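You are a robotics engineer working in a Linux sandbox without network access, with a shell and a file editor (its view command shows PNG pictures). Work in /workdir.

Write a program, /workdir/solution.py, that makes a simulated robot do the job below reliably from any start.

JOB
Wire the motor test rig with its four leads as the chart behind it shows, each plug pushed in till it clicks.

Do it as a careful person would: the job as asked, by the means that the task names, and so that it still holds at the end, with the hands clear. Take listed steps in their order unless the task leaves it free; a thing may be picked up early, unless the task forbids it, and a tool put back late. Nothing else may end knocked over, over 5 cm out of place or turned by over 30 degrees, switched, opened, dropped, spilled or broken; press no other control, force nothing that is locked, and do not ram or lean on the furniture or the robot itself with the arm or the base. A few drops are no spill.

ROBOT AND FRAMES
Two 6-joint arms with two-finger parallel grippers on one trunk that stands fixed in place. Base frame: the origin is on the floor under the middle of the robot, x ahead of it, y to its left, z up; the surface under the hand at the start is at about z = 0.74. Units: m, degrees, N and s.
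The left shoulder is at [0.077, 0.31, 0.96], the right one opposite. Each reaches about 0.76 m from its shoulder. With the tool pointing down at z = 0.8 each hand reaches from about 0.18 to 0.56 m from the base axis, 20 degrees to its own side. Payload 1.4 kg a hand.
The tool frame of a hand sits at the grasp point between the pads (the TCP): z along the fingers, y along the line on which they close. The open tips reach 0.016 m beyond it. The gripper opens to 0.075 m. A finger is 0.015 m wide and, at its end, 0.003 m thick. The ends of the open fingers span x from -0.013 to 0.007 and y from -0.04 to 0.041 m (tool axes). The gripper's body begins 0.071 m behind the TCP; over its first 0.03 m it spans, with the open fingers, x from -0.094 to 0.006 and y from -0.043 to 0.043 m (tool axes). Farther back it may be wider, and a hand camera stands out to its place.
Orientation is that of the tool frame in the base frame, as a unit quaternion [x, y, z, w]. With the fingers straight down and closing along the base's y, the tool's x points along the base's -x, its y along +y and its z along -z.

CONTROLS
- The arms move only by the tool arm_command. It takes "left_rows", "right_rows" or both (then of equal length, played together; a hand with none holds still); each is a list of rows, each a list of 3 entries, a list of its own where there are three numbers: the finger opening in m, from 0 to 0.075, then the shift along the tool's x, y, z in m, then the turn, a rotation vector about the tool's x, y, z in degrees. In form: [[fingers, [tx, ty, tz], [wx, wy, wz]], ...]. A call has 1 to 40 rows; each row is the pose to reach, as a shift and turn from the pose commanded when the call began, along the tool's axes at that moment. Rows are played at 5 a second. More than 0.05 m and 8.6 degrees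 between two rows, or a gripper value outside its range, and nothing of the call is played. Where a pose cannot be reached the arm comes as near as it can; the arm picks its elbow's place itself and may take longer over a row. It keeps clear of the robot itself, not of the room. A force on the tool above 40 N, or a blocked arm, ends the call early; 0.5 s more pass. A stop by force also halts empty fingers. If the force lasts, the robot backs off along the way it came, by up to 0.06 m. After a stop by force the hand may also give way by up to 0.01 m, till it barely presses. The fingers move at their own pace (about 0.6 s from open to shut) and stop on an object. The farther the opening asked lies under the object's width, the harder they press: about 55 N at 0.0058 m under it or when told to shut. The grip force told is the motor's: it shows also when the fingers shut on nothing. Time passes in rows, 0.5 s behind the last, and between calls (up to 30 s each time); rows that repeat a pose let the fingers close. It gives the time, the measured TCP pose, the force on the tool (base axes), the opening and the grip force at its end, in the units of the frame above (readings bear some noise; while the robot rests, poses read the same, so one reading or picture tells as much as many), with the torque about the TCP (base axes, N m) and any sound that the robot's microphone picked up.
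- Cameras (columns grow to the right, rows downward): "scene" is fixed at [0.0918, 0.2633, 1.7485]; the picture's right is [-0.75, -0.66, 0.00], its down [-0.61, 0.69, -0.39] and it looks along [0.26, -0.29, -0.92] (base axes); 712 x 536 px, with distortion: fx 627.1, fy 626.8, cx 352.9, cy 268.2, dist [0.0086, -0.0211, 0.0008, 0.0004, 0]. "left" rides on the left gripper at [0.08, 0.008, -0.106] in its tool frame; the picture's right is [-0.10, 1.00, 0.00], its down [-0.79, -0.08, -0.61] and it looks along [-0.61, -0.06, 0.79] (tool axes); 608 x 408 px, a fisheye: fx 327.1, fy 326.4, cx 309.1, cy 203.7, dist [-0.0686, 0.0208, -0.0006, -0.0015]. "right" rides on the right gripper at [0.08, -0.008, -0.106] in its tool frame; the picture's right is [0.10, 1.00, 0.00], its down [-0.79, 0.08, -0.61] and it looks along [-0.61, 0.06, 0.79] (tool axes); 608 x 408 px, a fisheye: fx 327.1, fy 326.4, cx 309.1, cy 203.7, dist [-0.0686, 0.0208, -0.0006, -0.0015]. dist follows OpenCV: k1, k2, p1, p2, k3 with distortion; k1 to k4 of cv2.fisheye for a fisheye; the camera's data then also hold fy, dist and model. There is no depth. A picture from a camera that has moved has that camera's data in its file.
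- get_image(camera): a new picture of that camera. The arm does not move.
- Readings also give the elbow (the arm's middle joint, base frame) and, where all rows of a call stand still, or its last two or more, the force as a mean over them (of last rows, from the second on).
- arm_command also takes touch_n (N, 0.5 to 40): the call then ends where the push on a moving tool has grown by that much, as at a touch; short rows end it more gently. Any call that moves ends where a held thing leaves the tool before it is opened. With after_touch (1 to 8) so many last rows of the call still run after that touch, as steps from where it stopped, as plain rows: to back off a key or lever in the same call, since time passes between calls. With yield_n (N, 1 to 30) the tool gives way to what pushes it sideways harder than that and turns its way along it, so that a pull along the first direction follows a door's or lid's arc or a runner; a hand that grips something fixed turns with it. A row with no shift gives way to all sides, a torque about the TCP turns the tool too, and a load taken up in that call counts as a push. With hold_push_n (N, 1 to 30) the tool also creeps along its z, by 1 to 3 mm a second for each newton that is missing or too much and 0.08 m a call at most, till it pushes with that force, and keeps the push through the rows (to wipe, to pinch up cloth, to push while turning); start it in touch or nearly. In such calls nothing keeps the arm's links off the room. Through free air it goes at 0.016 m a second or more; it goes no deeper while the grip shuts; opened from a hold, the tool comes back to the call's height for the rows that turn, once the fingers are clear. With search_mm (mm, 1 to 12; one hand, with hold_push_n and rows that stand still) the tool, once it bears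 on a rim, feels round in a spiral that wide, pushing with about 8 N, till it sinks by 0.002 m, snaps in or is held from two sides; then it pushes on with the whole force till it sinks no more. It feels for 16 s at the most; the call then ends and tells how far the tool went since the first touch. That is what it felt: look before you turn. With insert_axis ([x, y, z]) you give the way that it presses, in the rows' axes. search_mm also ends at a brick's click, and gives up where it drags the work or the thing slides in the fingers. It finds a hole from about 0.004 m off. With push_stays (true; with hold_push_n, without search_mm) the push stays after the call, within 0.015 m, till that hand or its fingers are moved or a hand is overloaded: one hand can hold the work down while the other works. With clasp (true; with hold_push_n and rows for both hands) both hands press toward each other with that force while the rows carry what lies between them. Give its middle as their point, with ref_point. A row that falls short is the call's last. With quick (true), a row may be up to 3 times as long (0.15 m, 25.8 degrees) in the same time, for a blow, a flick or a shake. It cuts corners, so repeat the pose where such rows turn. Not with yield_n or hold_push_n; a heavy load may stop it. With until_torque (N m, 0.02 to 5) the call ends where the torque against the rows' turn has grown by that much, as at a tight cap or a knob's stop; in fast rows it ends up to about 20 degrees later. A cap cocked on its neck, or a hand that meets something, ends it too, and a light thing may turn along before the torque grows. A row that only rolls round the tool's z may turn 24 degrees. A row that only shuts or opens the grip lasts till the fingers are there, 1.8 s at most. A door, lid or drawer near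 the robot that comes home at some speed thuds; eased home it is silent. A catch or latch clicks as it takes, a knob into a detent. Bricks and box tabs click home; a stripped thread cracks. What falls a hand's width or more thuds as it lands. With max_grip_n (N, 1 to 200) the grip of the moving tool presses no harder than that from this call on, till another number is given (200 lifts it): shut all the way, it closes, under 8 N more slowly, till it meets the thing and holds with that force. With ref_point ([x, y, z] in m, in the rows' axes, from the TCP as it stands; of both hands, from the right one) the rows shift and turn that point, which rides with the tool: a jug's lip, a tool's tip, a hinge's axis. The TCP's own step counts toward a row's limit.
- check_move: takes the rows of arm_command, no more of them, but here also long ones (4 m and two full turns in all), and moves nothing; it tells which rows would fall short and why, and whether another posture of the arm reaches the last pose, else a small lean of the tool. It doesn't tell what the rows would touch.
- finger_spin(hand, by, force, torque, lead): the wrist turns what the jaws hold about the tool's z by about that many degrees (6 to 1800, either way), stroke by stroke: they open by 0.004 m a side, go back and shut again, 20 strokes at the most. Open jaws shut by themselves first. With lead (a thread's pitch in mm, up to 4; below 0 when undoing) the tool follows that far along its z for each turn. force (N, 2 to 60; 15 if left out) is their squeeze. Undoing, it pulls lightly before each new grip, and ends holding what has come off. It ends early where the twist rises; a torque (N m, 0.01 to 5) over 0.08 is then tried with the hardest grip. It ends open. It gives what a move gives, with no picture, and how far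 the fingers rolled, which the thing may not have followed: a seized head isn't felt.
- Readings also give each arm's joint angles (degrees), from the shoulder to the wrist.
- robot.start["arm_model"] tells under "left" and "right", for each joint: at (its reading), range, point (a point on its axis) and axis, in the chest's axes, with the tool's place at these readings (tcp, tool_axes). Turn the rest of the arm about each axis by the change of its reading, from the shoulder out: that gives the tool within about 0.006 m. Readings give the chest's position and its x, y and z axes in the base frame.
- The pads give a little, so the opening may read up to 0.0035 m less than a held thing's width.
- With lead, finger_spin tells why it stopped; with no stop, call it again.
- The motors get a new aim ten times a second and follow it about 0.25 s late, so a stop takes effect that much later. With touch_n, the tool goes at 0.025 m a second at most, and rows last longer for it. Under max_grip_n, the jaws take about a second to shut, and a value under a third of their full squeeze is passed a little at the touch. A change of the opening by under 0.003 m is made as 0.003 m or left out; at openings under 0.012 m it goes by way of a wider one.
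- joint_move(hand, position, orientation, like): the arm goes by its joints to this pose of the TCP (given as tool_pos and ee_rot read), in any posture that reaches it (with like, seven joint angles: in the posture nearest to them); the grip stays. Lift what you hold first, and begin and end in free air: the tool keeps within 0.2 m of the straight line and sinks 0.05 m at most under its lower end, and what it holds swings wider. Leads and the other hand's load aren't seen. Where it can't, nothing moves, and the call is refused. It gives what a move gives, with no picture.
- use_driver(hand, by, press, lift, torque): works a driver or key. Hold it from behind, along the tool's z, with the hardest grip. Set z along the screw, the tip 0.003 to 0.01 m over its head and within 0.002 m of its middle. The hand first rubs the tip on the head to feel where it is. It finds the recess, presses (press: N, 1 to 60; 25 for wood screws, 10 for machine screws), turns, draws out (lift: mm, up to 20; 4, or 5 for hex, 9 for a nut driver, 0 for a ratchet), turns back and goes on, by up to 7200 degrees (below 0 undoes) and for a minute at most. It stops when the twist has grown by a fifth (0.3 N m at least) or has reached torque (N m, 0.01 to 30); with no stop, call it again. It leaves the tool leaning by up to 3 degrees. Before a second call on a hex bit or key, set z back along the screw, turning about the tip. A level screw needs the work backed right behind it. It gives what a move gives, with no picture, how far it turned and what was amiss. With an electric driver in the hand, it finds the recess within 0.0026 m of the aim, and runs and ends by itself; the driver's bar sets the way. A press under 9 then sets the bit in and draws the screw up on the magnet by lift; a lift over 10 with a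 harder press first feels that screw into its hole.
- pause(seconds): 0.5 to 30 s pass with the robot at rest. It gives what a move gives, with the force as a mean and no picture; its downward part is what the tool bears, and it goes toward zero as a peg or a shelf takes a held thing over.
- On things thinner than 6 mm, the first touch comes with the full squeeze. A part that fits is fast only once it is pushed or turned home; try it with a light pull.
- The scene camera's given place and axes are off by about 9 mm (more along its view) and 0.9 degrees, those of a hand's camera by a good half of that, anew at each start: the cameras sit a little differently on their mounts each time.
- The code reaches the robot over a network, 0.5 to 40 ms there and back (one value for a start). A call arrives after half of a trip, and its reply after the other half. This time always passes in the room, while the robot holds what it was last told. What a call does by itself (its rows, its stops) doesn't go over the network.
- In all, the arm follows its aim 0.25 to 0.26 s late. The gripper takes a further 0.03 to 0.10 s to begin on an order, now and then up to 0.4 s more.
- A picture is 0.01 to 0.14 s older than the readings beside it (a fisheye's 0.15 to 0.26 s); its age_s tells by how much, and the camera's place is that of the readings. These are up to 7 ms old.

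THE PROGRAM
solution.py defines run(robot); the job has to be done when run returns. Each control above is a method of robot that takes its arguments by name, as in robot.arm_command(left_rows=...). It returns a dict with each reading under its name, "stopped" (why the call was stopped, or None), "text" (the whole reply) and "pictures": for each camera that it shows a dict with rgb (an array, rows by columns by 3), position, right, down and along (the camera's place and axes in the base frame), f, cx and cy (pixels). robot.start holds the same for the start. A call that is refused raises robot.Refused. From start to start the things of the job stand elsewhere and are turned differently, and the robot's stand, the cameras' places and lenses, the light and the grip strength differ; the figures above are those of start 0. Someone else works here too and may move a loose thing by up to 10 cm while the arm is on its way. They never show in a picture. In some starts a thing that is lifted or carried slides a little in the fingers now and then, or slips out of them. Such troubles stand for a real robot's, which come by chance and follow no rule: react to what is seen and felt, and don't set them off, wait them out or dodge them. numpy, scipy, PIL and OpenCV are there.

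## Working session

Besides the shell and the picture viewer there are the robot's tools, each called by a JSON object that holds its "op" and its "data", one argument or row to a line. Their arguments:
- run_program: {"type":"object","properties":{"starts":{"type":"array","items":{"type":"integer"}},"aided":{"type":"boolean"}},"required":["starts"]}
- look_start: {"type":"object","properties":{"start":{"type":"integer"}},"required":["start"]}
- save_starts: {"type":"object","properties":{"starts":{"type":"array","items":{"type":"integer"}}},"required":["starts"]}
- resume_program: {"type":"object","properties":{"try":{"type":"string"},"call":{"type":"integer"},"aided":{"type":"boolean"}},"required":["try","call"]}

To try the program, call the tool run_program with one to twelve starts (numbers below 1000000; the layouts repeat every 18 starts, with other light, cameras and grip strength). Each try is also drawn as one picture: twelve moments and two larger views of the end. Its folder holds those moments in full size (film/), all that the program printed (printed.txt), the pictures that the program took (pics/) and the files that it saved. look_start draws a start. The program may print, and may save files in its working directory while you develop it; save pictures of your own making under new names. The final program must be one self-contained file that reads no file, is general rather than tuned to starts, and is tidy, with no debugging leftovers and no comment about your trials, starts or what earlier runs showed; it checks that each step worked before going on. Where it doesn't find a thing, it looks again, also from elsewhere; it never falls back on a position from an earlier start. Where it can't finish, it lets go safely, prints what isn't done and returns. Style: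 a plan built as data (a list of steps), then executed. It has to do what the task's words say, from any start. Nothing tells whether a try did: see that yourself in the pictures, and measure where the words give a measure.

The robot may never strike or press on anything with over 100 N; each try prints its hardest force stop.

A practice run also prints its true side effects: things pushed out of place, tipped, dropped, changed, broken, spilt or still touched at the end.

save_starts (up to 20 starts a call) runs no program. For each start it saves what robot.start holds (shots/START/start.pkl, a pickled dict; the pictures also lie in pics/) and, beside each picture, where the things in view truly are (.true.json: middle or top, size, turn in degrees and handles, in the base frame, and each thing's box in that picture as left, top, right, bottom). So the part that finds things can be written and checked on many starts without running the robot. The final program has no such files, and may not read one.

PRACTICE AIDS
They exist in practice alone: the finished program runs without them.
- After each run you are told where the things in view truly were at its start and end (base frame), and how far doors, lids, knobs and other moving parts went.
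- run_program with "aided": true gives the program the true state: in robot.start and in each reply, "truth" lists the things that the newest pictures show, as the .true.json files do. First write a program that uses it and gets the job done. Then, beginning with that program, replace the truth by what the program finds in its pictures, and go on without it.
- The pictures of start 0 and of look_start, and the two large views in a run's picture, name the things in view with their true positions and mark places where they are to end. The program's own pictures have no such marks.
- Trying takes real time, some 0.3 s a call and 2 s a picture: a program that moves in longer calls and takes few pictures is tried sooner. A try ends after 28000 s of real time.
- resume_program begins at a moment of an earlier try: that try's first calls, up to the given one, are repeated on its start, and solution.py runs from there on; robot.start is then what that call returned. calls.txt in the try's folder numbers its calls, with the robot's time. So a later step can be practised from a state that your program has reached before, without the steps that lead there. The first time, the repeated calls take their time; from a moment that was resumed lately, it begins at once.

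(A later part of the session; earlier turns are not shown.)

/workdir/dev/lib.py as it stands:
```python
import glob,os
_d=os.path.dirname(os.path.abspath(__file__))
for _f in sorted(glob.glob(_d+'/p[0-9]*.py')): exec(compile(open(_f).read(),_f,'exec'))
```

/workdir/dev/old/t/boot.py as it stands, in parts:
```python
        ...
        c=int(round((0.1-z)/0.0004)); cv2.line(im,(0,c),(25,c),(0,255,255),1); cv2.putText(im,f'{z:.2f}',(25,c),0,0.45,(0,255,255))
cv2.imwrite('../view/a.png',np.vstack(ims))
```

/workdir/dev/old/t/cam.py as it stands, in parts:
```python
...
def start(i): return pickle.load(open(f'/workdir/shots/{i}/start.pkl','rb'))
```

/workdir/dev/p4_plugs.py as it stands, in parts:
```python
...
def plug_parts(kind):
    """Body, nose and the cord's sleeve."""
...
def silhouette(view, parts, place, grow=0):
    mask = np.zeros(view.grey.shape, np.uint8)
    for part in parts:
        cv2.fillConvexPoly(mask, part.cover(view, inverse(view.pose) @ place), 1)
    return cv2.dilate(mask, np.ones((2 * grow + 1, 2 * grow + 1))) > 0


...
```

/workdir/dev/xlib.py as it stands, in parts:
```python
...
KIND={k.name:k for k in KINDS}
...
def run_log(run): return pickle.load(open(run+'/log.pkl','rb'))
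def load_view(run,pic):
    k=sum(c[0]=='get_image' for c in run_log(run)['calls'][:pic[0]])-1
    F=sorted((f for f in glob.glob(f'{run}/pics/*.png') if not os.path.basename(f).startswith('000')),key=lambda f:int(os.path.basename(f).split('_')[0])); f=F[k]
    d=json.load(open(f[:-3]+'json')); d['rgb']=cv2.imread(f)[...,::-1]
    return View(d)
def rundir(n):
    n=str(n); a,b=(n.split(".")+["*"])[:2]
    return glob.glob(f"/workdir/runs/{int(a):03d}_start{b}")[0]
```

View /workdir/view/a.png

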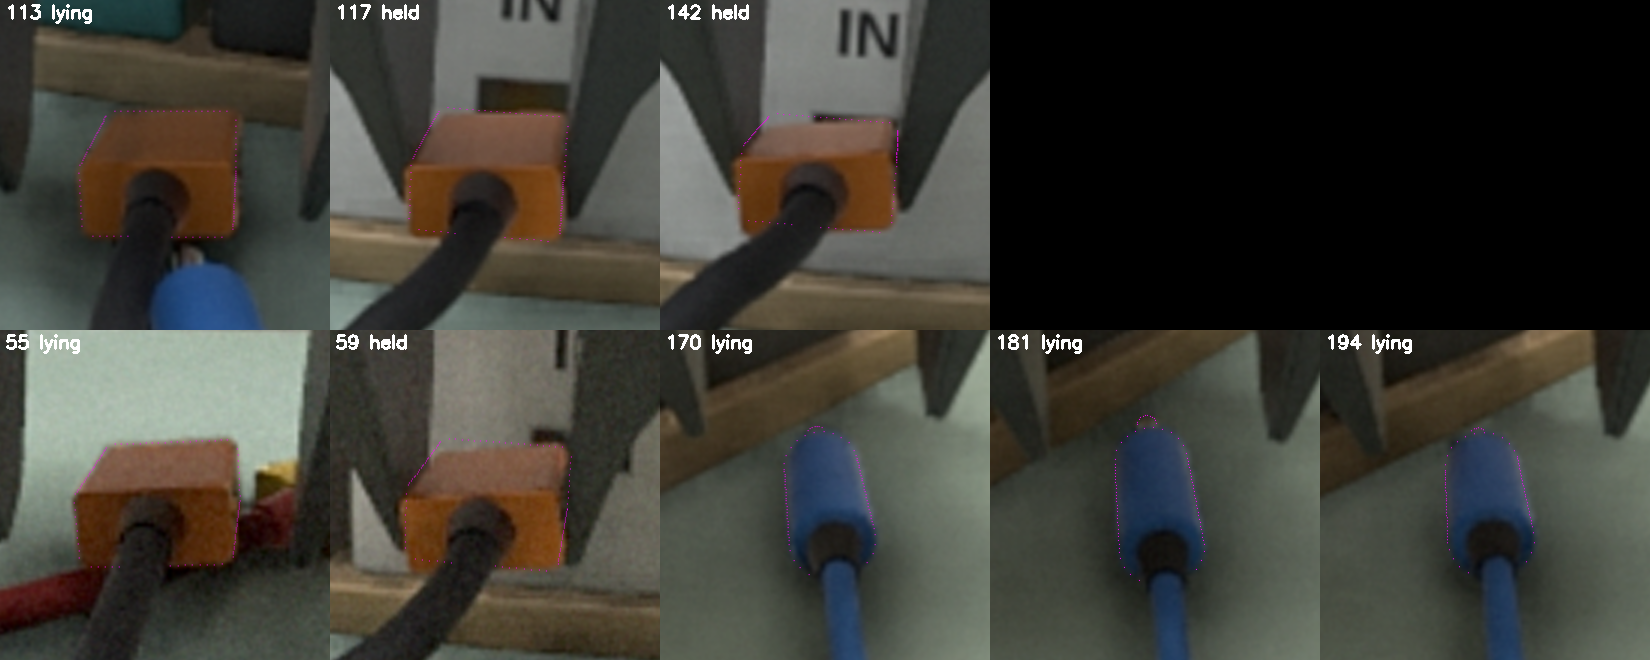

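```bash
cd /workdir/dev; awk '$1>=249 && $1<=312 || /!(277|279|295)/' ../runs/017_start3/notes.txt | cut -c1-140 | sed 's/offset\[[^]]*\]//' | grep -v "^2[56][0-9] lying"; python - <<'E'
from xlib import *
r=pickle.load(open('../shots/0/start.pkl','rb')); print(r['arm_model']['left']['range'])
for run in ('17.0','17.2','17.3','17.4'):
    L=[e for e in run_log(rundir(run))['log'] if e['tag']=='_dab']
    for side in('left','right'):
        E=np.array([e['got']-e['end'] for e in L if e['side']==side and e['free']=='False'])
        if len(E): print(run,side,len(E),E.mean(0).round(2),E.std(0).round(2))
E
```

```text
249 survey m14 pow(-56,-155,-8) sig(-28,-99,-49) pow(-65,-218,-7)
249 grasp power lead left at(-65,-218,-7) Hold(pitch=38, along=-0.0238, price=0.0, backward=False) op0.041 as0 cost0.22 socket=METER OUT
263 grip opening=0.0198
266 held m7 share=0.741 moved[ 0.4  0.1 -0.7] [-0.   0.2 -0. ] T[ 0.4  0.7 -1.5] 2 89
268 held m8 share=0.766 moved[ 0.5  0.  -0.8] [-0.   0.2 -0.1] T[ 1.1 -0.3 -0.7] 3 90
268 dry at[-0.5 -0.8 -0.4] [-6.9 -3.4  5.8]
270 dab at[ 0.3  0.3 -0. ] [ 0.7  0.8 -1.5]  miss[ 0.8 -1.6] m8 T[ 0.7  0.8 -1.8] 2 89
272 dab at[ 0.2  0.3 -0.3] [ 1.4 -0.3  0.1]  miss[-0.3  0.1] m8 T[ 0.4  0.8 -1.1] 3 89
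274 press force=12 heard= [ 0.3  0.2 -0.2] [-5.3  1.   1.3] m8 T[ 0.7  0.1 -0.9] 2 87
276 press force=24 heard= [ 0.2  0.2 -0.1] [-3.9  0.8  1.9] m8 T[ 1.1 -0.1 -1.3] 2 85
   !277 stopped in row 10 (left hand): the arm was blocked; the commanded pose is now the measured one 
278 press force=27 heard= [ 0.1  0.1 -0.3] [-3.7  0.9  2.2] m8 T[ 1.3 -0.  -1.1] 2 84
   !279 stopped in row 10 (left hand): the arm was blocked; the commanded pose is now the measured one 
280 press force=30 heard= [ 0.2  0.2 -0.3] [-3.5  0.9  2.3] m8 T[ 1.5 -0.  -0.9] 2 84
282 held m8 share=0.772 moved[ 0.2  4.8 -0.6] [-0.4  0.2 -1.2] T[-1.1  0.6 -0.2] 2 86
284 dab at[-0.4  0.   0.9] [3.8 0.9 2.3]  miss[1.1 2.3] m8 T[-1.2  0.7 -0.9] 2 86
286 dab at[-0.1  0.3  0.9] [3.5 1.  2.3]  miss[1.1 2.3] m8 T[-0.5  0.8 -0.9] 2 86
288 dab at[-0.1  0.3  1. ] [3.2 1.  2.3]  miss[1.2 2.2] m8 T[-0.8  0.8 -0.9] 2 86
290 press force=12 heard= [-0.1  1.1  0.4] [-6.8  1.1  2.3] m8 T[-0.8 -0.  -0.8] 1 86
292 press force=24 heard= [0.  1.2 0.3] [-6.5  0.9  2.5] m8 T[-0.5 -0.1 -0.5] 1 85
294 press force=27 heard= [0.  1.2 0.1] [-6.1  1.1  2.9] m8 T[-1.1  0.1 -0.2] 1 84
   !295 stopped in row 11 (left hand): the arm was blocked; the commanded pose is now the measured one 
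296 press force=30 heard= [-0.   1.   0.1] [-5.7  1.   3.3] m8 T[-0.7 -0.1 -0.8] 1 83
298 held m8 share=0.523 moved[-0.1  3.5 -0.4] [-0.6  0.1 -2.4] T[-2.4  0.5 -1.7] 1 85
300 dab at[-0.   0.1  0.8] [1.5 0.9 2.3]  miss[1.  3.1] m8 T[-2.5  0.7 -1. ] 1 84
302 dab at[0.5 0.7 0.9] [0.5 0.8 0.7]  miss[0.9 1.4] m8 T[-3.5  0.6 -1.4] 1 88
304 dab at[1.1 1.9 0.5] [-3.8  5.1 -7.5]  miss[ 5.2 -7. ] m8 T[-2.8 -0.  -1.4] 2 87
306 press force=12 heard= [1.2 1.9 0.4] [-13.5   7.8  -8.7] m8 T[-3.5 -0.3 -0.6] 1 87
308 held m7 share=0.804 moved[ 0.   4.3 -0.2] [-0.5  0.1 -1.2] T[ 0.5 -0.3 -0.7] 1 86
310 dab at[0.9 1.8 0.2] [-5.5  0.1 -3.3]  miss[ 0.1 -4.4] m8 T[ 0.5  0.1 -1.2] 1 88
312 dab at[1.2 2.1 0.8] [-3.6  2.7 -4.1]  miss[ 2.8 -5.3] m8 T[ 0.4 -0.5 -1. ] 2 88
[[-148.0, 173.0], [-88.0, 118.0], [0.0, 0.0], [2.0, 175.0], [-88.0, 88.0], [2.0, 178.0], [-118.0, 118.0]]
17.0 left 11 [ 0.01 -0.1   0.06  0.33  0.11 -0.06] [0.13 0.16 0.28 0.31 0.15 0.14]
17.0 right 28 [-0.06 -0.03 -0.06  0.59 -0.21  0.05] [0.12 0.21 0.24 0.37 0.18 0.16]
17.2 left 26 [ 0.17 -0.06  0.21  0.12  0.14  0.26] [0.16 0.16 0.36 0.49 0.28 0.25]
17.2 right 2 [ 0.22  0.24  0.03  0.36  0.17 -0.11] [0.05 0.09 0.22 0.29 0.08 0.  ]
17.3 left 25 [ 0.   -0.37 -0.48  1.72  0.31  0.34] [0.17 0.38 0.55 1.37 0.39 0.45]
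17.4 left 5 [ 0.13 -0.11  0.14 -0.05  0.15  0.07] [0.1  0.12 0.28 0.44 0.25 0.23]
17.4 right 22 [ 0.05 -0.15  0.11  0.43 -0.14  0.05] [0.08 0.19 0.14 0.41 0.13 0.2 ]
```

```bash
cd /workdir/dev; cat > t3.py <<'E'
from xlib import *
S={k.name:[] for k in KINDS}; B=[]
rng=np.random.default_rng(0)
for run in ('16','17.0','17.2','17.3','17.4'):
    rd=rundir(run); L=run_log(rd)['log']
    for e in L:
        if e['tag'] not in('lying','survey','held') or 'camera' not in e or rng.random()>0.5: continue
        v=load_view(rd,e['pic']); v.pose=e['camera']
        P=[(KIND[k],p) for k,l,p,f in e.get('plugs',[]) if f]+([(KIND[e['kind']],e['place'])] if 'place' in e else [])
        for kind,p in P:
            parts=plug_parts(kind); m=silhouette(v,parts[:1],p); m=cv2.erode(m.astype(np.uint8),np.ones((5,5)))>0
            m&=~silhouette(v,[rod([(-0.028,0.005),(-0.06,0.007)])],p,2)
            c=v.rgb[m]
            if len(c)>20: S[kind.name].append(c[rng.integers(len(c),size=30)])
        B.append(v.rgb.reshape(-1,3)[rng.integers(v.width*v.height,size=600)])
def hs(c):
    a,b=c[:,0]-c[:,1],c[:,1]-c[:,2]; return np.degrees(np.arctan2(b,a)),np.hypot(a,b)/(c.max(1)+12)
im=np.full((900,1440,3),255,np.uint8)
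for row,C in enumerate([np.concatenate([np.concatenate(s) for s in S.values()]),np.concatenate(B)]):
    h,s=hs(C)
    for c,x,y in zip(C,(h+180)*4,row*450+440-s*480): cv2.circle(im,(int(x),int(y)),1,c[::-1].tolist(),-1)
    for d in range(-180,180,20): cv2.putText(im,str(d),((d+180)*4,row*450+448),0,0.4,(0,0,0))
    for s_ in np.arange(0.1,0.9,0.1): cv2.putText(im,f'{s_:.1f}',(0,int(row*450+440-s_*480)),0,0.4,(0,0,0))
cv2.imwrite('../view/a.png',im)
for k,s in S.items():
    h,s=hs(np.concatenate(s)); print(k,np.percentile(h,[5,15,50,85,95]).round(),np.percentile(s,[5,15,50,85,95]).round(2))
E
python t3.py
```

```text
red [64. 66. 71. 74. 74.] [0.45 0.51 0.56 0.58 0.59]
blue [-124. -123. -120. -118. -115.] [0.33 0.39 0.45 0.47 0.49]
black [23. 26. 31. 35. 37.] [0.36 0.45 0.54 0.59 0.6 ]
```

View /workdir/view/a.png

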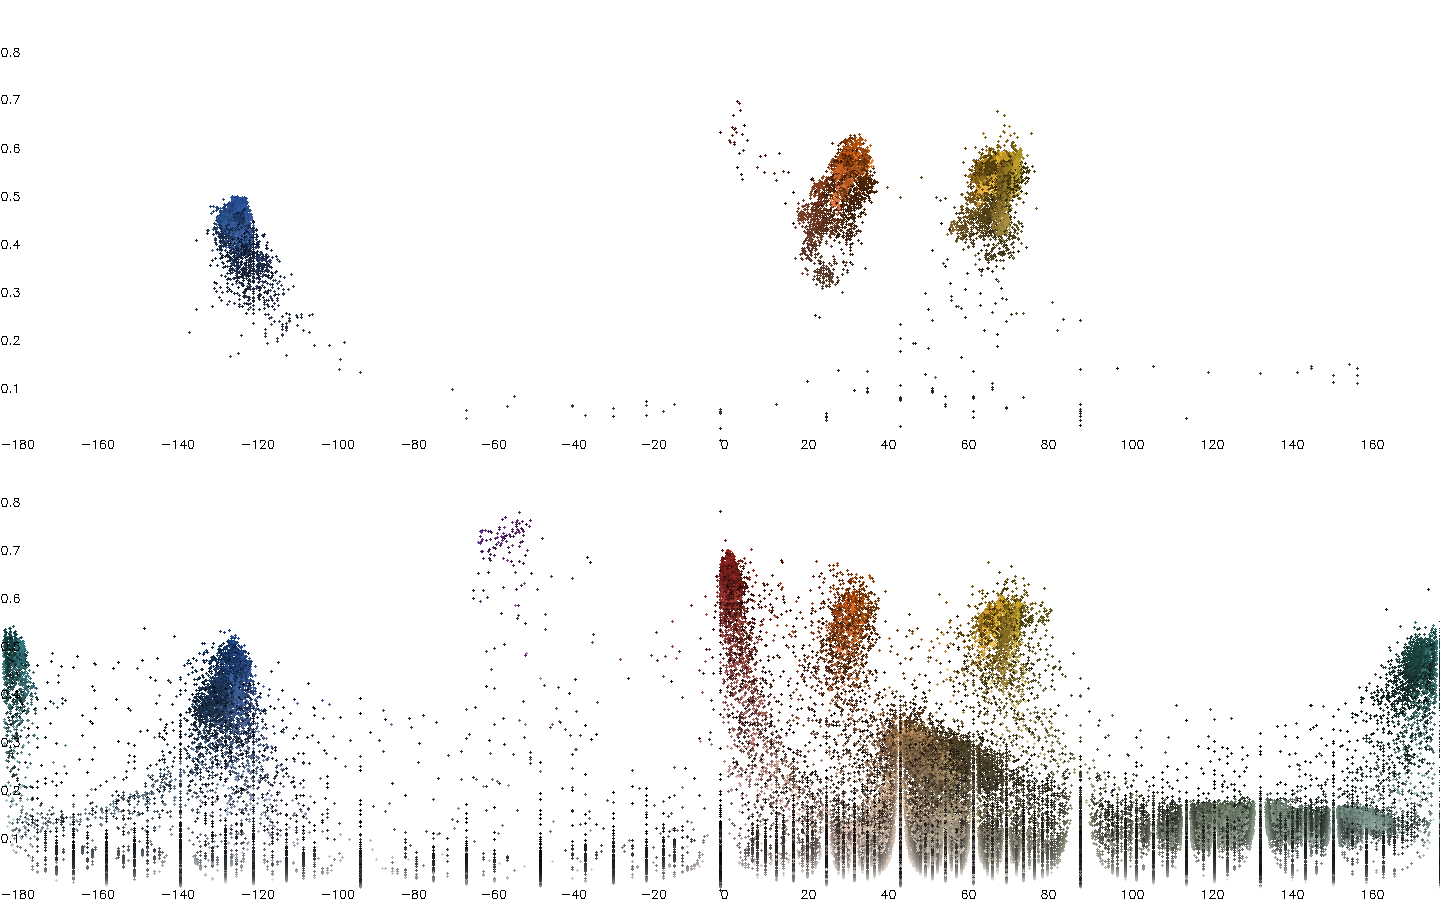

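```bash
cd /workdir/dev; ls -la; wc -l p[0-9]*.py; cat lib.py xlib.py; cat ../solution.py
```

```text
total 8908
drwxr-xr-x 4 agent agent    4096 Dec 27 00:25 .
drwxr-xr-x 8 agent agent    4096 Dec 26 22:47 ..
drwxr-xr-x 2 agent agent    4096 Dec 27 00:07 __pycache__
-rwxr-xr-x 1 agent agent     303 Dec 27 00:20 brief.sh
-rw-r--r-- 1 agent agent     556 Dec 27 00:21 calls.py
-rw-r--r-- 1 agent agent     149 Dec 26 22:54 lib.py
drwxr-xr-x 3 agent agent    4096 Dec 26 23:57 old
-rw-r--r-- 1 agent agent    7408 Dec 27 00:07 p0_head.py
-rw-r--r-- 1 agent agent    2816 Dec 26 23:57 p1_rigdata.py
-rw-r--r-- 1 agent agent    6635 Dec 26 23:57 p2_rig.py
-rw-r--r-- 1 agent agent    7531 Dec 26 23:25 p3_solids.py
-rw-r--r-- 1 agent agent    8597 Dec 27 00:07 p4_plugs.py
-rw-r--r-- 1 agent agent    2053 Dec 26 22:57 p5_kin.py
-rw-r--r-- 1 agent agent     483 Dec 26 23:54 p5_zconsts.py
-rw-r--r-- 1 agent agent   12241 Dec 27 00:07 p6_arm.py
-rw-r--r-- 1 agent agent    5462 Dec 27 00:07 p7_table.py
-rw-r--r-- 1 agent agent    7146 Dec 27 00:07 p8_grasps.py
-rw-r--r-- 1 agent agent   11691 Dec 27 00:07 p9_job.py
-rw-r--r-- 1 agent agent    3322 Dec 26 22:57 poses004.pkl
-rw-r--r-- 1 agent agent    7338 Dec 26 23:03 poses005.pkl
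-rw-r--r-- 1 agent agent    1760 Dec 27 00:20 show.py
-rw-r--r-- 1 agent agent 8938213 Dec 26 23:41 startviews.pkl
-rw-r--r-- 1 agent agent    4800 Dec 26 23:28 state_blue.pkl
-rw-r--r-- 1 agent agent    4800 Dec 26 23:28 state_red.pkl
-rw-r--r-- 1 agent agent    4840 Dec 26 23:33 state_red_in.pkl
-rw-r--r-- 1 agent agent    1126 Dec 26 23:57 t1.py
-rw-r--r-- 1 agent agent     204 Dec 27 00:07 t2.py
-rw-r--r-- 1 agent agent    1603 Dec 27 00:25 t3.py
-rw-r--r-- 1 agent agent    4988 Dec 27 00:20 xlib.py
  183 p0_head.py
   40 p1_rigdata.py
  130 p2_rig.py
  144 p3_solids.py
  169 p4_plugs.py
   39 p5_kin.py
    9 p5_zconsts.py
  246 p6_arm.py
  107 p7_table.py
  143 p8_grasps.py
  251 p9_job.py
 1461 total
import glob,os
_d=os.path.dirname(os.path.abspath(__file__))
for _f in sorted(glob.glob(_d+'/p[0-9]*.py')): exec(compile(open(_f).read(),_f,'exec'))
from lib import *
import lib, pickle, time, json, glob, os, sys, traceback
np.set_printoptions(linewidth=200,suppress=True)
def dd(a,b):
    d=difference(a,b); return f'{np.degrees(d[:3]).round(1)} {(d[3:]*1000).round(1)}'
def origin_of(s):
    s%=18; return np.array({1:(0.49,-0.074),2:(0.49,-0.074),3:(0.54,0.076),16:(0.54,0.076),7:(0.54,-0.024)}.get(s,(0.49,-0.024))+(0.74,))
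def start_truth(s):
    T={}
    for f in glob.glob(f'/workdir/shots/{s}/pics/*.true.json'):
        d=json.load(open(f)); d=d if isinstance(d,list) else d.get('things',d)
        for t in d: T[t['name'],tuple(t['centre'])]=t
    return list(T.values())
def sheet(T,n,name='/workdir/view/a.png'):
    T=list(T)
    while len(T)%n: T.append(T[0]*0)
    cv2.imwrite(name,np.vstack([np.hstack(T[k:k+n]) for k in range(0,len(T),n)]))
KIND={k.name:k for k in KINDS}
class Logged:
    """Counts calls, keeps the newest reply and picture name."""
    def __init__(s,robot): s.robot=robot; s.start=robot.start; s.Refused=robot.Refused; s.last=robot.start; s.n=0; s.truth=None; s.pic=None; s.calls=[]
    def __getattr__(s,name):
        if name.startswith('__'): raise AttributeError(name)
        def call(**kw):
            r=getattr(s.robot,name)(**kw); s.n+=1
            if 'time' in r: s.last=r
            if r.get('truth'): s.truth=r['truth']
            if name=='get_image': s.pic=(s.n,kw['camera'])
            if r.get('stopped') or r.get('heard'): out(f"   !{s.n} {r.get('stopped') or ''} {r.get('heard') or ''}")
            s.calls.append((name,kw,{k:v for k,v in r.items() if k not in('pictures','text')}))
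            return r
        return call
LOG=[]; LINES=[]; CTX={}
def out(line): LINES.append(line)
def true_near(kind,place):
    R=CTX['robot']; T=[t for t in R.truth or [] if 'plug' in t['name'] and t['name'].startswith(kind.name)]
    if not T: return ''
    c=apply(place,[(kind.nose[0]-0.036)/2,0,0])+CTX['origin']
    t=min(T,key=lambda t:np.linalg.norm(c-t['centre']))
    return f" T{((c-t['centre'])*1000).round(1)} {(heading_of(place)-t['yaw']-90+180)%360-180:.0f} {t.get('tilt')}"
def note(tag,**kw):
    R=CTX['robot']; e=dict(tag=tag,n=R.n,pic=R.pic,time=R.last['time']); s=f"{R.n} {tag}"
    for k,v in kw.items():
        if k=='view': e['camera']=v.pose; e['marks']=len(v.marks); s+=f' m{len(v.marks)}'
        elif k=='kind': e[k]=v.name
        elif k=='table':
            e['plugs']=[(p.kind.name,p.lead,p.pose,p.fresh) for p in v.plugs]; e['cords']={k.name:np.packbits(c) for k,c in v.cords.items()}; e['seated']={a:b.name for a,b in v.seated.items()}
            s+=' '+' '.join(f"{p.lead[:3]}({p.pose[0,3]*1000:.0f},{p.pose[1,3]*1000:.0f},{heading_of(p.pose):.0f})" for p in v.plugs if p.fresh)
        elif k=='grasp':
            if v: s+=f" {v.plug.lead} {v.arm.side} at({v.plug.pose[0,3]*1000:.0f},{v.plug.pose[1,3]*1000:.0f},{heading_of(v.plug.pose):.0f}) {v.hold} op{v.opening:.3f} as{v.aside} cost{v.cost:.2f}"+('' if v.target is None else f" to({v.target[0,3]*1000:.0f},{v.target[1,3]*1000:.0f},{heading_of(v.target):.0f})")
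        elif isinstance(v,tuple) and len(v)==2 and np.shape(v[0])==(4,4): e[k]=v; s+=f' {k}{dd(*v)}'
        elif np.shape(v)==(4,4):
            e[k]=v
            if k=='place' and tag in('press','seat'): s+=' '+dd(v,pose(None,(0,min(SOCKETS.values(),key=lambda y:abs(y-v[1,3])),SOCKET_HEIGHT)))
        elif k=='hand': e[k]=v
        elif isinstance(v,np.ndarray): e[k]=v; s+=f' {k}{(v*1000).round(1)}'
        elif isinstance(v,float): e[k]=v; s+=f' {k}={v:.3g}'
        else: e[k]=str(v); s+=f' {k}={v}'
    if 'place' in kw and 'kind' in kw: s+=true_near(kw['kind'],kw['place'])
    LOG.append(e)
    if tag=='lying' and LOG[-2]['tag']=='_fit': s+=f" sh{LOG[-2]['share']:.2f}"
    if tag[0]!='_': out(s)
lib.note=note
def harness(robot,work=None):
    R=Logged(robot); s=int(os.getcwd().split('start')[-1]); CTX.update(robot=R,origin=origin_of(s)); LOG.clear(); LINES.clear(); t0=time.process_time()
    try: (work or lib.run)(R)
    except Exception: out(traceback.format_exc()); print(traceback.format_exc()[-600:])
    finally:
        open('notes.txt','w').write('\n'.join(LINES)+'\n'); pickle.dump(dict(log=LOG,calls=R.calls),open('log.pkl','wb'))
        print(f"calls {R.n} t {R.last['time']:.0f} cpu {time.process_time()-t0:.0f} setbacks {sum(e['tag']=='setback' for e in LOG)} dabs {sum(e['tag']=='dab' for e in LOG)} snaps {sum('snap' in e.get('heard','') for e in LOG)}")
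@lru_cache(8)
def run_log(run): return pickle.load(open(run+'/log.pkl','rb'))
def load_view(run,pic):
    k=sum(c[0]=='get_image' for c in run_log(run)['calls'][:pic[0]])-1
    F=sorted((f for f in glob.glob(f'{run}/pics/*.png') if not os.path.basename(f).startswith('000')),key=lambda f:int(os.path.basename(f).split('_')[0])); f=F[k]
    d=json.load(open(f[:-3]+'json')); d['rgb']=cv2.imread(f)[...,::-1]
    return View(d)
def rundir(n):
    n=str(n); a,b=(n.split(".")+["*"])[:2]
    return glob.glob(f"/workdir/runs/{int(a):03d}_start{b}")[0]
import sys; sys.path.insert(0,'/workdir/dev')
import xlib
def run(robot): xlib.harness(robot)
```

```bash
cd /workdir/dev; cat p0_head.py p1_rigdata.py | cut -c1-220; cat p2_rig.py
```

```text
from dataclasses import dataclass, replace
from functools import lru_cache
from itertools import product

import cv2
import numpy as np
from scipy.linalg import block_diag
from scipy.optimize import linear_sum_assignment
from scipy.sparse import csr_matrix
from scipy.sparse.csgraph import dijkstra
from scipy.spatial import ConvexHull
from scipy.spatial.transform import Rotation


# ---------------------------------------------------------------- poses

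def pose(rotation=None, position=(0, 0, 0)):
    out = np.eye(4)
    if rotation is not None:
        out[:3, :3] = rotation
    out[:3, 3] = position
    return out


def turn(axes, degrees):
    return Rotation.from_euler(axes, degrees, degrees=True).as_matrix()


def shifted(a, x=0.0, y=0.0, z=0.0):
    return pose(a[:3, :3], a[:3, 3] + (x, y, z))


def hand_pose(position, pitch, heading=0.0):
    """The tool with its fingers down, leaning forward by `pitch` and then turned left by `heading`."""
    return pose(turn("yz", (180 - pitch, heading)), position)


def heading_of(a):
    return np.degrees(np.arctan2(a[1, 0], a[0, 0]))


def inverse(a):
    return pose(a[:3, :3].T, -a[:3, :3].T @ a[:3, 3])


def apply(a, points):
    return np.asarray(points, float) @ a[:3, :3].T + a[:3, 3]


def rotation_of(vector):
    return cv2.Rodrigues(np.asarray(vector, float))[0]


def nudged(a, step):
    """The pose turned about its own origin by step[:3] and shifted by step[3:], in outer axes."""
    return pose(rotation_of(step[:3]) @ a[:3, :3], a[:3, 3] + step[3:])


def difference(a, b):
    """The step that nudges b into a."""
    return np.r_[Rotation.from_matrix(a[:3, :3] @ b[:3, :3].T).as_rotvec(), a[:3, 3] - b[:3, 3]]


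def distance(a, b):
    return np.linalg.norm(a[:3, 3] - b[:3, 3])


def spread(degrees, metres):
    """The covariance of a step that is in doubt by so much."""
    return np.diag(np.r_[np.radians(degrees) * np.ones(3), metres * np.ones(3)] ** 2)


def unit(vectors):
    return vectors / (np.linalg.norm(vectors, axis=-1, keepdims=True) + 1e-12)


# ---------------------------------------------------------------- fitting

def fit(misfit, start, cover, tolerance, rounds=6):
    """Robust Gauss-Newton. `misfit` gives rows of errors; the unknowns lie round zero with covariance `cover`."""
    basis = np.linalg.cholesky(cover)
    values = np.linalg.solve(basis, start)
    for _ in range(rounds):
        errors = misfit(basis @ values)
        weight = 1 / np.sqrt(1 + (errors ** 2).sum(-1, keepdims=True) / tolerance ** 2)
        slopes = np.array([((misfit(basis @ values + 1e-3 * probe) - errors) * weight).ravel() / 1e-3
                           for probe in basis.T])
        normal = slopes @ slopes.T + np.eye(len(values))
        values -= np.linalg.solve(normal, slopes @ (errors * weight).ravel() + values)
    return basis @ values, basis @ np.linalg.inv(normal) @ basis.T


def search(costs, cover, pull, tries=1500, rounds=70):
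    """Differential evolution round zero for the step of least cost; `pull` is the cost of one standard deviation."""
    rng, basis = np.random.default_rng(0), np.linalg.cholesky(cover)

    def total(steps):
        return costs(steps @ basis.T) + pull * (steps ** 2).sum(1)

    steps = 1.2 * rng.normal(size=(tries, len(cover)))
    cost = total(steps)
    best = np.argsort(cost)[:60]
    steps, cost = steps[best], cost[best]
    for _ in range(rounds):
        a, b = rng.integers(len(steps), size=(2, len(steps)))
        leaders = steps[np.argsort(cost)[rng.integers(10, size=len(steps))]]
        trials = steps + 0.5 * (leaders - steps) + 0.7 * (steps[a] - steps[b])
        trial_cost = total(trials)
        better = trial_cost < cost
        steps[better], cost[better] = trials[better], trial_cost[better]
    return basis @ steps[cost.argmin()], cost.min()


# ---------------------------------------------------------------- pictures

class View:
    """One picture. `pose` is the camera's place in the rig frame, once that is known."""

    def __init__(self, picture):
        self.rgb = np.ascontiguousarray(picture["rgb"]).astype(np.float32)
        self.grey = self.rgb.mean(axis=2)
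        self.height, self.width = self.grey.shape
        self.fisheye = picture.get("model") == "fisheye"
        self.focal = np.array([picture["f"], picture.get("fy", picture["f"])])
        self.centre = np.array([picture["cx"], picture["cy"]])
        self.dist = np.array(picture["dist"], float)
        self.reported = pose(np.array([picture["right"], picture["down"], picture["along"]], float).T,
                             picture["position"])
        self.pose, self.marks = None, []
        self.free = np.ones(self.grey.shape, bool)
        if self.fisheye:
            v, u = np.mgrid[:self.height, :self.width]
            self.free = np.hypot(u - self.centre[0], v - self.centre[1]) < 1.0 * self.focal[0]

    def pixels(self, local):
        """Pixels of points given in the camera's own axes."""
        k, flat = self.dist, local[..., :2]
        if self.fisheye:
            radius = np.hypot(flat[..., 0], flat[..., 1]) + 1e-12
            angle = np.minimum(np.arctan2(radius, local[..., 2]), 1.5)
            a2 = angle * angle
            scale = angle * (1 + a2 * (k[0] + a2 * (k[1] + a2 * (k[2] + a2 * k[3])))) / radius
        else:
            depth = np.maximum(local[..., 2], 1e-3)
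            r2 = np.minimum((flat ** 2).sum(-1) / depth ** 2, 1.0)
            scale = (1 + r2 * (k[0] + r2 * k[1])) / depth
        return flat * scale[..., None] * self.focal + self.centre

    def project(self, points, camera=None):
        camera = self.pose if camera is None else camera
        return self.pixels((np.asarray(points, float) - camera[:3, 3]) @ camera[:3, :3])

    def rays(self, pixels):
        """Unit directions of pixels in the camera's own axes."""
        matrix = np.array([[self.focal[0], 0, self.centre[0]], [0, self.focal[1], self.centre[1]], [0, 0, 1]])
        undistort = cv2.fisheye.undistortPoints if self.fisheye else cv2.undistortPoints
        flat = undistort(np.asarray(pixels, float).reshape(-1, 1, 2), matrix, self.dist).reshape(-1, 2)
        rays = np.c_[flat, np.ones(len(flat))]
        return rays / np.linalg.norm(rays, axis=1, keepdims=True)

    def on_level(self, pixels, level):
        """Where the pixels' rays meet the level plane at this height."""
        rays = self.rays(pixels) @ self.pose[:3, :3].T
        return self.pose[:3, 3] + rays * ((level - self.pose[2, 3]) / np.minimum(rays[:, 2], -1e-3))[:, None]

    def shows(self, pixels):
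        """Which pixels lie in the picture and are not covered by the hand."""
        u, v = np.rint(pixels[..., 0]).astype(int), np.rint(pixels[..., 1]).astype(int)
        inside = (u >= 1) & (u < self.width - 1) & (v >= 1) & (v < self.height - 1)
        return inside & self.free[np.clip(v, 0, self.height - 1), np.clip(u, 0, self.width - 1)]


def sample(image, pixels):
    """The image's values at a two-dimensional array of pixels."""
    return cv2.remap(image, pixels.astype(np.float32), None, cv2.INTER_LINEAR, borderMode=cv2.BORDER_REPLICATE)


def tones(rgb):
    """Red over green, blue over green and brightness, as logarithms: light and colour cast only shift them."""
    log = np.log(np.asarray(rgb, np.float32) + 12)
    return np.stack([log[..., 0] - log[..., 1], log[..., 2] - log[..., 1], log.mean(axis=-1)], axis=-1)


# ---------------------------------------------------------------- the rig
# Rig frame: x = 0 on the modules' front and growing into them, y = 0 in their middle, z = 0 on the table.

SOCKET_HEIGHT = 0.0407
SOCKETS = {"SUPPLY OUT": 0.209, "THROTTLE OUT": 0.134, "METER IN": 0.075, "METER OUT": 0.025,
           "DRIVER SIGNAL": -0.030, "DRIVER POWER": -0.080, "DRIVER MOTOR": -0.130, "STAND IN": -0.205}

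# left end, right end, top, colour of the front, colour of the top
MODULES = [(0.250, 0.168, 0.0828, (93, 92, 94), (165, 158, 160)), (0.163, 0.105, 0.0708, (38, 59, 90), (80, 105, 152)),
           (0.100, 0.000, 0.0708, (31, 69, 66), (66, 120, 120)), (-0.005, -0.155, 0.0708, (37, 36, 35), (80, 78, 77)),
           (-0.160, -0.250, 0.0708, (148, 144, 133), (222, 210, 200))]
BASE_COLOUR, TABLE_COLOUR, CHART_COLOUR = (105, 86, 60), (127, 135, 120), (208, 194, 181)

CHART_FOOT, CHART_LEAN = np.array([0.1098, 0.0, 0.0743]), 25.2

# The lettering, line by line: face, level on that face, letter height, and each word's middle (y) and width.
LETTERING = [
    ("front", 0.0606, 0.0088, [("OUT", 0.209, 0.026), ("OUT", 0.134, 0.026), ("IN", 0.075, 0.0123),
                               ("OUT", 0.025, 0.026), ("IN", -0.2056, 0.0123)]),
    ("front", 0.0606, 0.0075, [("SIGNAL", -0.0297, 0.040), ("POWER", -0.0798, 0.040), ("MOTOR", -0.1298, 0.040)]),
    ("top", 0.0087, 0.0072, [("OUT", 0.2091, 0.021), ("OUT", 0.1341, 0.021), ("IN", 0.0751, 0.010),
                             ("OUT", 0.0251, 0.021), ("IN", -0.2056, 0.010), ("SIGNAL", -0.0298, 0.037),
                             ("POWER", -0.0798, 0.037), ("MOTOR", -0.1298, 0.037)]),
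    ("top", 0.0237, 0.0100, [("SUPPLY", 0.2088, 0.051), ("METER", 0.0501, 0.051), ("DRIVER", -0.0799, 0.051),
                             ("STAND", -0.2052, 0.051)]),
    ("top", 0.0237, 0.0070, [("THROTTLE", 0.1341, 0.051)]),
    ("chart", 0.0904, 0.0153, [("SUPPLY", 0.1246, 0.089), ("OUT", 0.0526, 0.0469), ("METER", -0.0557, 0.0778),
                               ("IN", -0.1116, 0.0222)]),
    ("chart", 0.0664, 0.0139, [("METER", 0.1338, 0.0705), ("OUT", 0.0721, 0.0425), ("DRIVER", -0.0280, 0.0761),
                               ("POWER", -0.1092, 0.0761)]),
    ("chart", 0.0428, 0.0124, [("THROTTLE", 0.1213, 0.0963), ("OUT", 0.0502, 0.0381), ("DRIVER", -0.0387, 0.0682),
                               ("SIGNAL", -0.1108, 0.0682)]),
    ("chart", 0.0190, 0.0150, [("DRIVER", 0.1277, 0.0825), ("MOTOR", 0.0407, 0.0813), ("STAND", -0.0802, 0.0752),
                               ("IN", -0.1338, 0.0218)]),
]

# The mouths of the flat sockets whose inside is darker than all round it: width and height.
DARK_MOUTHS = {"SUPPLY OUT": (0.0192, 0.0086), "METER IN": (0.0192, 0.0086), "METER OUT": (0.0192, 0.0086),
               "STAND IN": (0.0190, 0.0073)}

LETTER_WIDTHS = {"I": 278, "M": 833, "W": 944, "O": 778, "G": 778, "E": 667, "P": 667, "S": 667, "V": 667,
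                 "Y": 667, "L": 611, "T": 611}


@dataclass
class Mark:
    """A word on the rig or its chart: its look, and where its middle lies."""
    name: str
    face: str
    middle: np.ndarray
    down: np.ndarray
    texel: float
    look: np.ndarray


def draw_word(word, width, height, texel):
    """The word in white on black, with a margin, at this size of a texel."""
    cells = np.array([LETTER_WIDTHS.get(letter, 722) for letter in word], float)
    fine = 80 / height
    size = np.array([round(width / texel) + 4, round(height / texel) + 6])
    canvas = np.zeros(np.rint(size[::-1] * texel * fine).astype(int), np.uint8)
    middles = canvas.shape[1] / 2 + (np.cumsum(cells) - cells / 2 - cells.sum() / 2) * width * fine / cells.sum()
    for letter, middle in zip(word, middles):
        glyph = np.zeros((160, 160), np.uint8)
        cv2.putText(glyph, letter, (30, 110), cv2.FONT_HERSHEY_SIMPLEX, 3.1, 255, 16)
        x, y, w, h = cv2.boundingRect(glyph)
        left, top = round(middle - w / 2), (canvas.shape[0] - h) // 2
        canvas[top:top + h, left:left + w] |= glyph[y:y + h, x:x + w]
    return cv2.resize(canvas, tuple(size), interpolation=cv2.INTER_AREA).astype(np.float32)


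@lru_cache(None)
def rig_marks():
    marks = []
    chart_up = turn("y", CHART_LEAN)[:, 2]
    for face, level, height, words in LETTERING:
        for word, y, width in words:
            top = next((m[2] for m in MODULES if m[1] < y < m[0]), 0)
            middle, down = {"front": ([0, y, level], [0, 0, -1]), "top": ([level, y, top], [-1, 0, 0]),
                            "chart": (CHART_FOOT + level * chart_up + [0, y, 0], -chart_up)}[face]
            ink = -1 if face == "chart" or y < MODULES[-1][0] else 1
            texel = height / 12
            marks.append(Mark(word, face, np.array(middle, float), np.array(down, float), texel,
                              ink * draw_word(word, width, height, texel)))
    return marks


@lru_cache(None)
def rig_colours():
    """Points on the rig and around it, with the tones to expect there."""
    points, colours = [], []
    for index, y in enumerate(np.arange(-0.258, 0.259, 0.004)):
        stagger = (index * 0.382) % 1
        for left, right, top, front_colour, top_colour in MODULES:
            if right < y < left:
                points += [(0, y, 0.013 + 0.018 * stagger), (0, y, 0.050), (0.003 + 0.03 * stagger, y, top)]
                colours += [front_colour, front_colour, top_colour]
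        points += [(-0.006, y, 0.001 + 0.011 * stagger), (-0.008 - 0.025 * stagger, y, 0)]
        colours += [BASE_COLOUR, TABLE_COLOUR]
        if -0.16 < y < 0.24 and index % 2:
            points.append(CHART_FOOT + [0.003, y, 0.006])
            colours.append(CHART_COLOUR)
    return np.array(points, np.float32), tones(colours)


def rough_camera(view, guess, cover):
    """Search round the guess for the camera pose that makes the rig's colours fit the picture best."""
    points, expected = rig_colours()
    image = tones(cv2.GaussianBlur(view.rgb, (0, 0), 1.2))
    scale = np.array([0.14, 0.14, 0.45], np.float32)

    def costs(steps):
        axes = (Rotation.from_rotvec(steps[:, :3]).as_matrix() @ guess[:3, :3]).astype(np.float32)
        pixels = view.pixels((points - (guess[:3, 3] + steps[:, 3:])[:, None].astype(np.float32)) @ axes)
        seen = view.shows(pixels)
        misfit = (sample(image, pixels) - expected) / scale
        misfit -= (misfit * seen[..., None]).sum(1, keepdims=True) / np.maximum(seen.sum(1), 1)[:, None, None]
        return np.where(seen, 1 - np.exp(-(misfit ** 2).sum(-1)), 0.5).mean(1)

    return nudged(guess, search(costs, cover, 0.001)[0])


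def match_mark(view, camera, mark, reach):
    """Find a mark within `reach` texels of where it should be: its pixel, and that pixel's weights."""
    right = np.array([0.0, -1.0, 0.0])
    ends = view.project(mark.middle + mark.texel * np.array([[0, 0, 0], right, mark.down]), camera)
    stretch = (ends[1:] - ends[0]).T
    facing = np.cross(mark.down, right) @ (camera[:3, 3] - mark.middle) > 0
    if not facing or not view.shows(ends[0]) or abs(np.linalg.det(stretch)) < 1e-3:
        return None
    texels_per_pixel = np.linalg.norm(np.linalg.inv(stretch), axis=1)
    if texels_per_pixel.max() > 3.2:
        return None
    rows, columns = mark.look.shape
    across = (np.arange(columns + 2 * reach) - (columns - 1) / 2 - reach) * mark.texel
    along = (np.arange(rows + 2 * reach) - (rows - 1) / 2 - reach) * mark.texel
    pixels = view.project(mark.middle + across[None, :, None] * right + along[:, None, None] * mark.down, camera)
    if view.shows(pixels[reach:-reach, reach:-reach]).mean() < 0.85:
        return None
    look = cv2.GaussianBlur(mark.look, (0, 0), 0.9 * texels_per_pixel[0], sigmaY=0.9 * texels_per_pixel[1])
    score = cv2.matchTemplate(sample(view.grey, pixels), look, cv2.TM_CCOEFF_NORMED)
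    row, column = np.unravel_index(score.argmax(), score.shape)
    if score[row, column] < 0.68 or not (0 < row < 2 * reach and 0 < column < 2 * reach):
        return None
    shift = np.array([column - reach + peak_offset(score[row, column - 1:column + 2]),
                      row - reach + peak_offset(score[row - 1:row + 2, column])]) * mark.texel
    return view.project(mark.middle + shift[0] * right + shift[1] * mark.down, camera), float(score[row, column])


def peak_offset(three):
    return 0.5 * (three[0] - three[2]) / min(three[0] - 2 * three[1] + three[2], -1e-6)


def fine_camera(view, guess, cover, camera):
    """Refine `camera` on the rig's lettering. Gives the pose, its covariance and the marks that agree with it."""
    for reach, tolerance in ((20, 10), (8, 4), (4, 2)):
        found = [(mark, match_mark(view, camera, mark, reach)) for mark in rig_marks()]
        found = [(mark, hit[0]) for mark, hit in found if hit]
        if len(found) < 3:
            return guess, cover, []
        points, pixels = np.array([m.middle for m, _ in found]), np.array([p for _, p in found])
        noise = np.array([{"front": 0.2, "top": 0.35, "chart": 0.4}[m.face] for m, _ in found])[:, None]
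        step, rest = fit(lambda step: (view.project(points, nudged(guess, step)) - pixels) / noise,
                          difference(camera, guess), cover, tolerance, 10)
        camera = nudged(guess, step)
        errors = np.linalg.norm(view.project(points, camera) - pixels, axis=1)
        agreed = [pair for pair, error in zip(found, errors) if error < 1.2]
    return camera, rest, agreed
```

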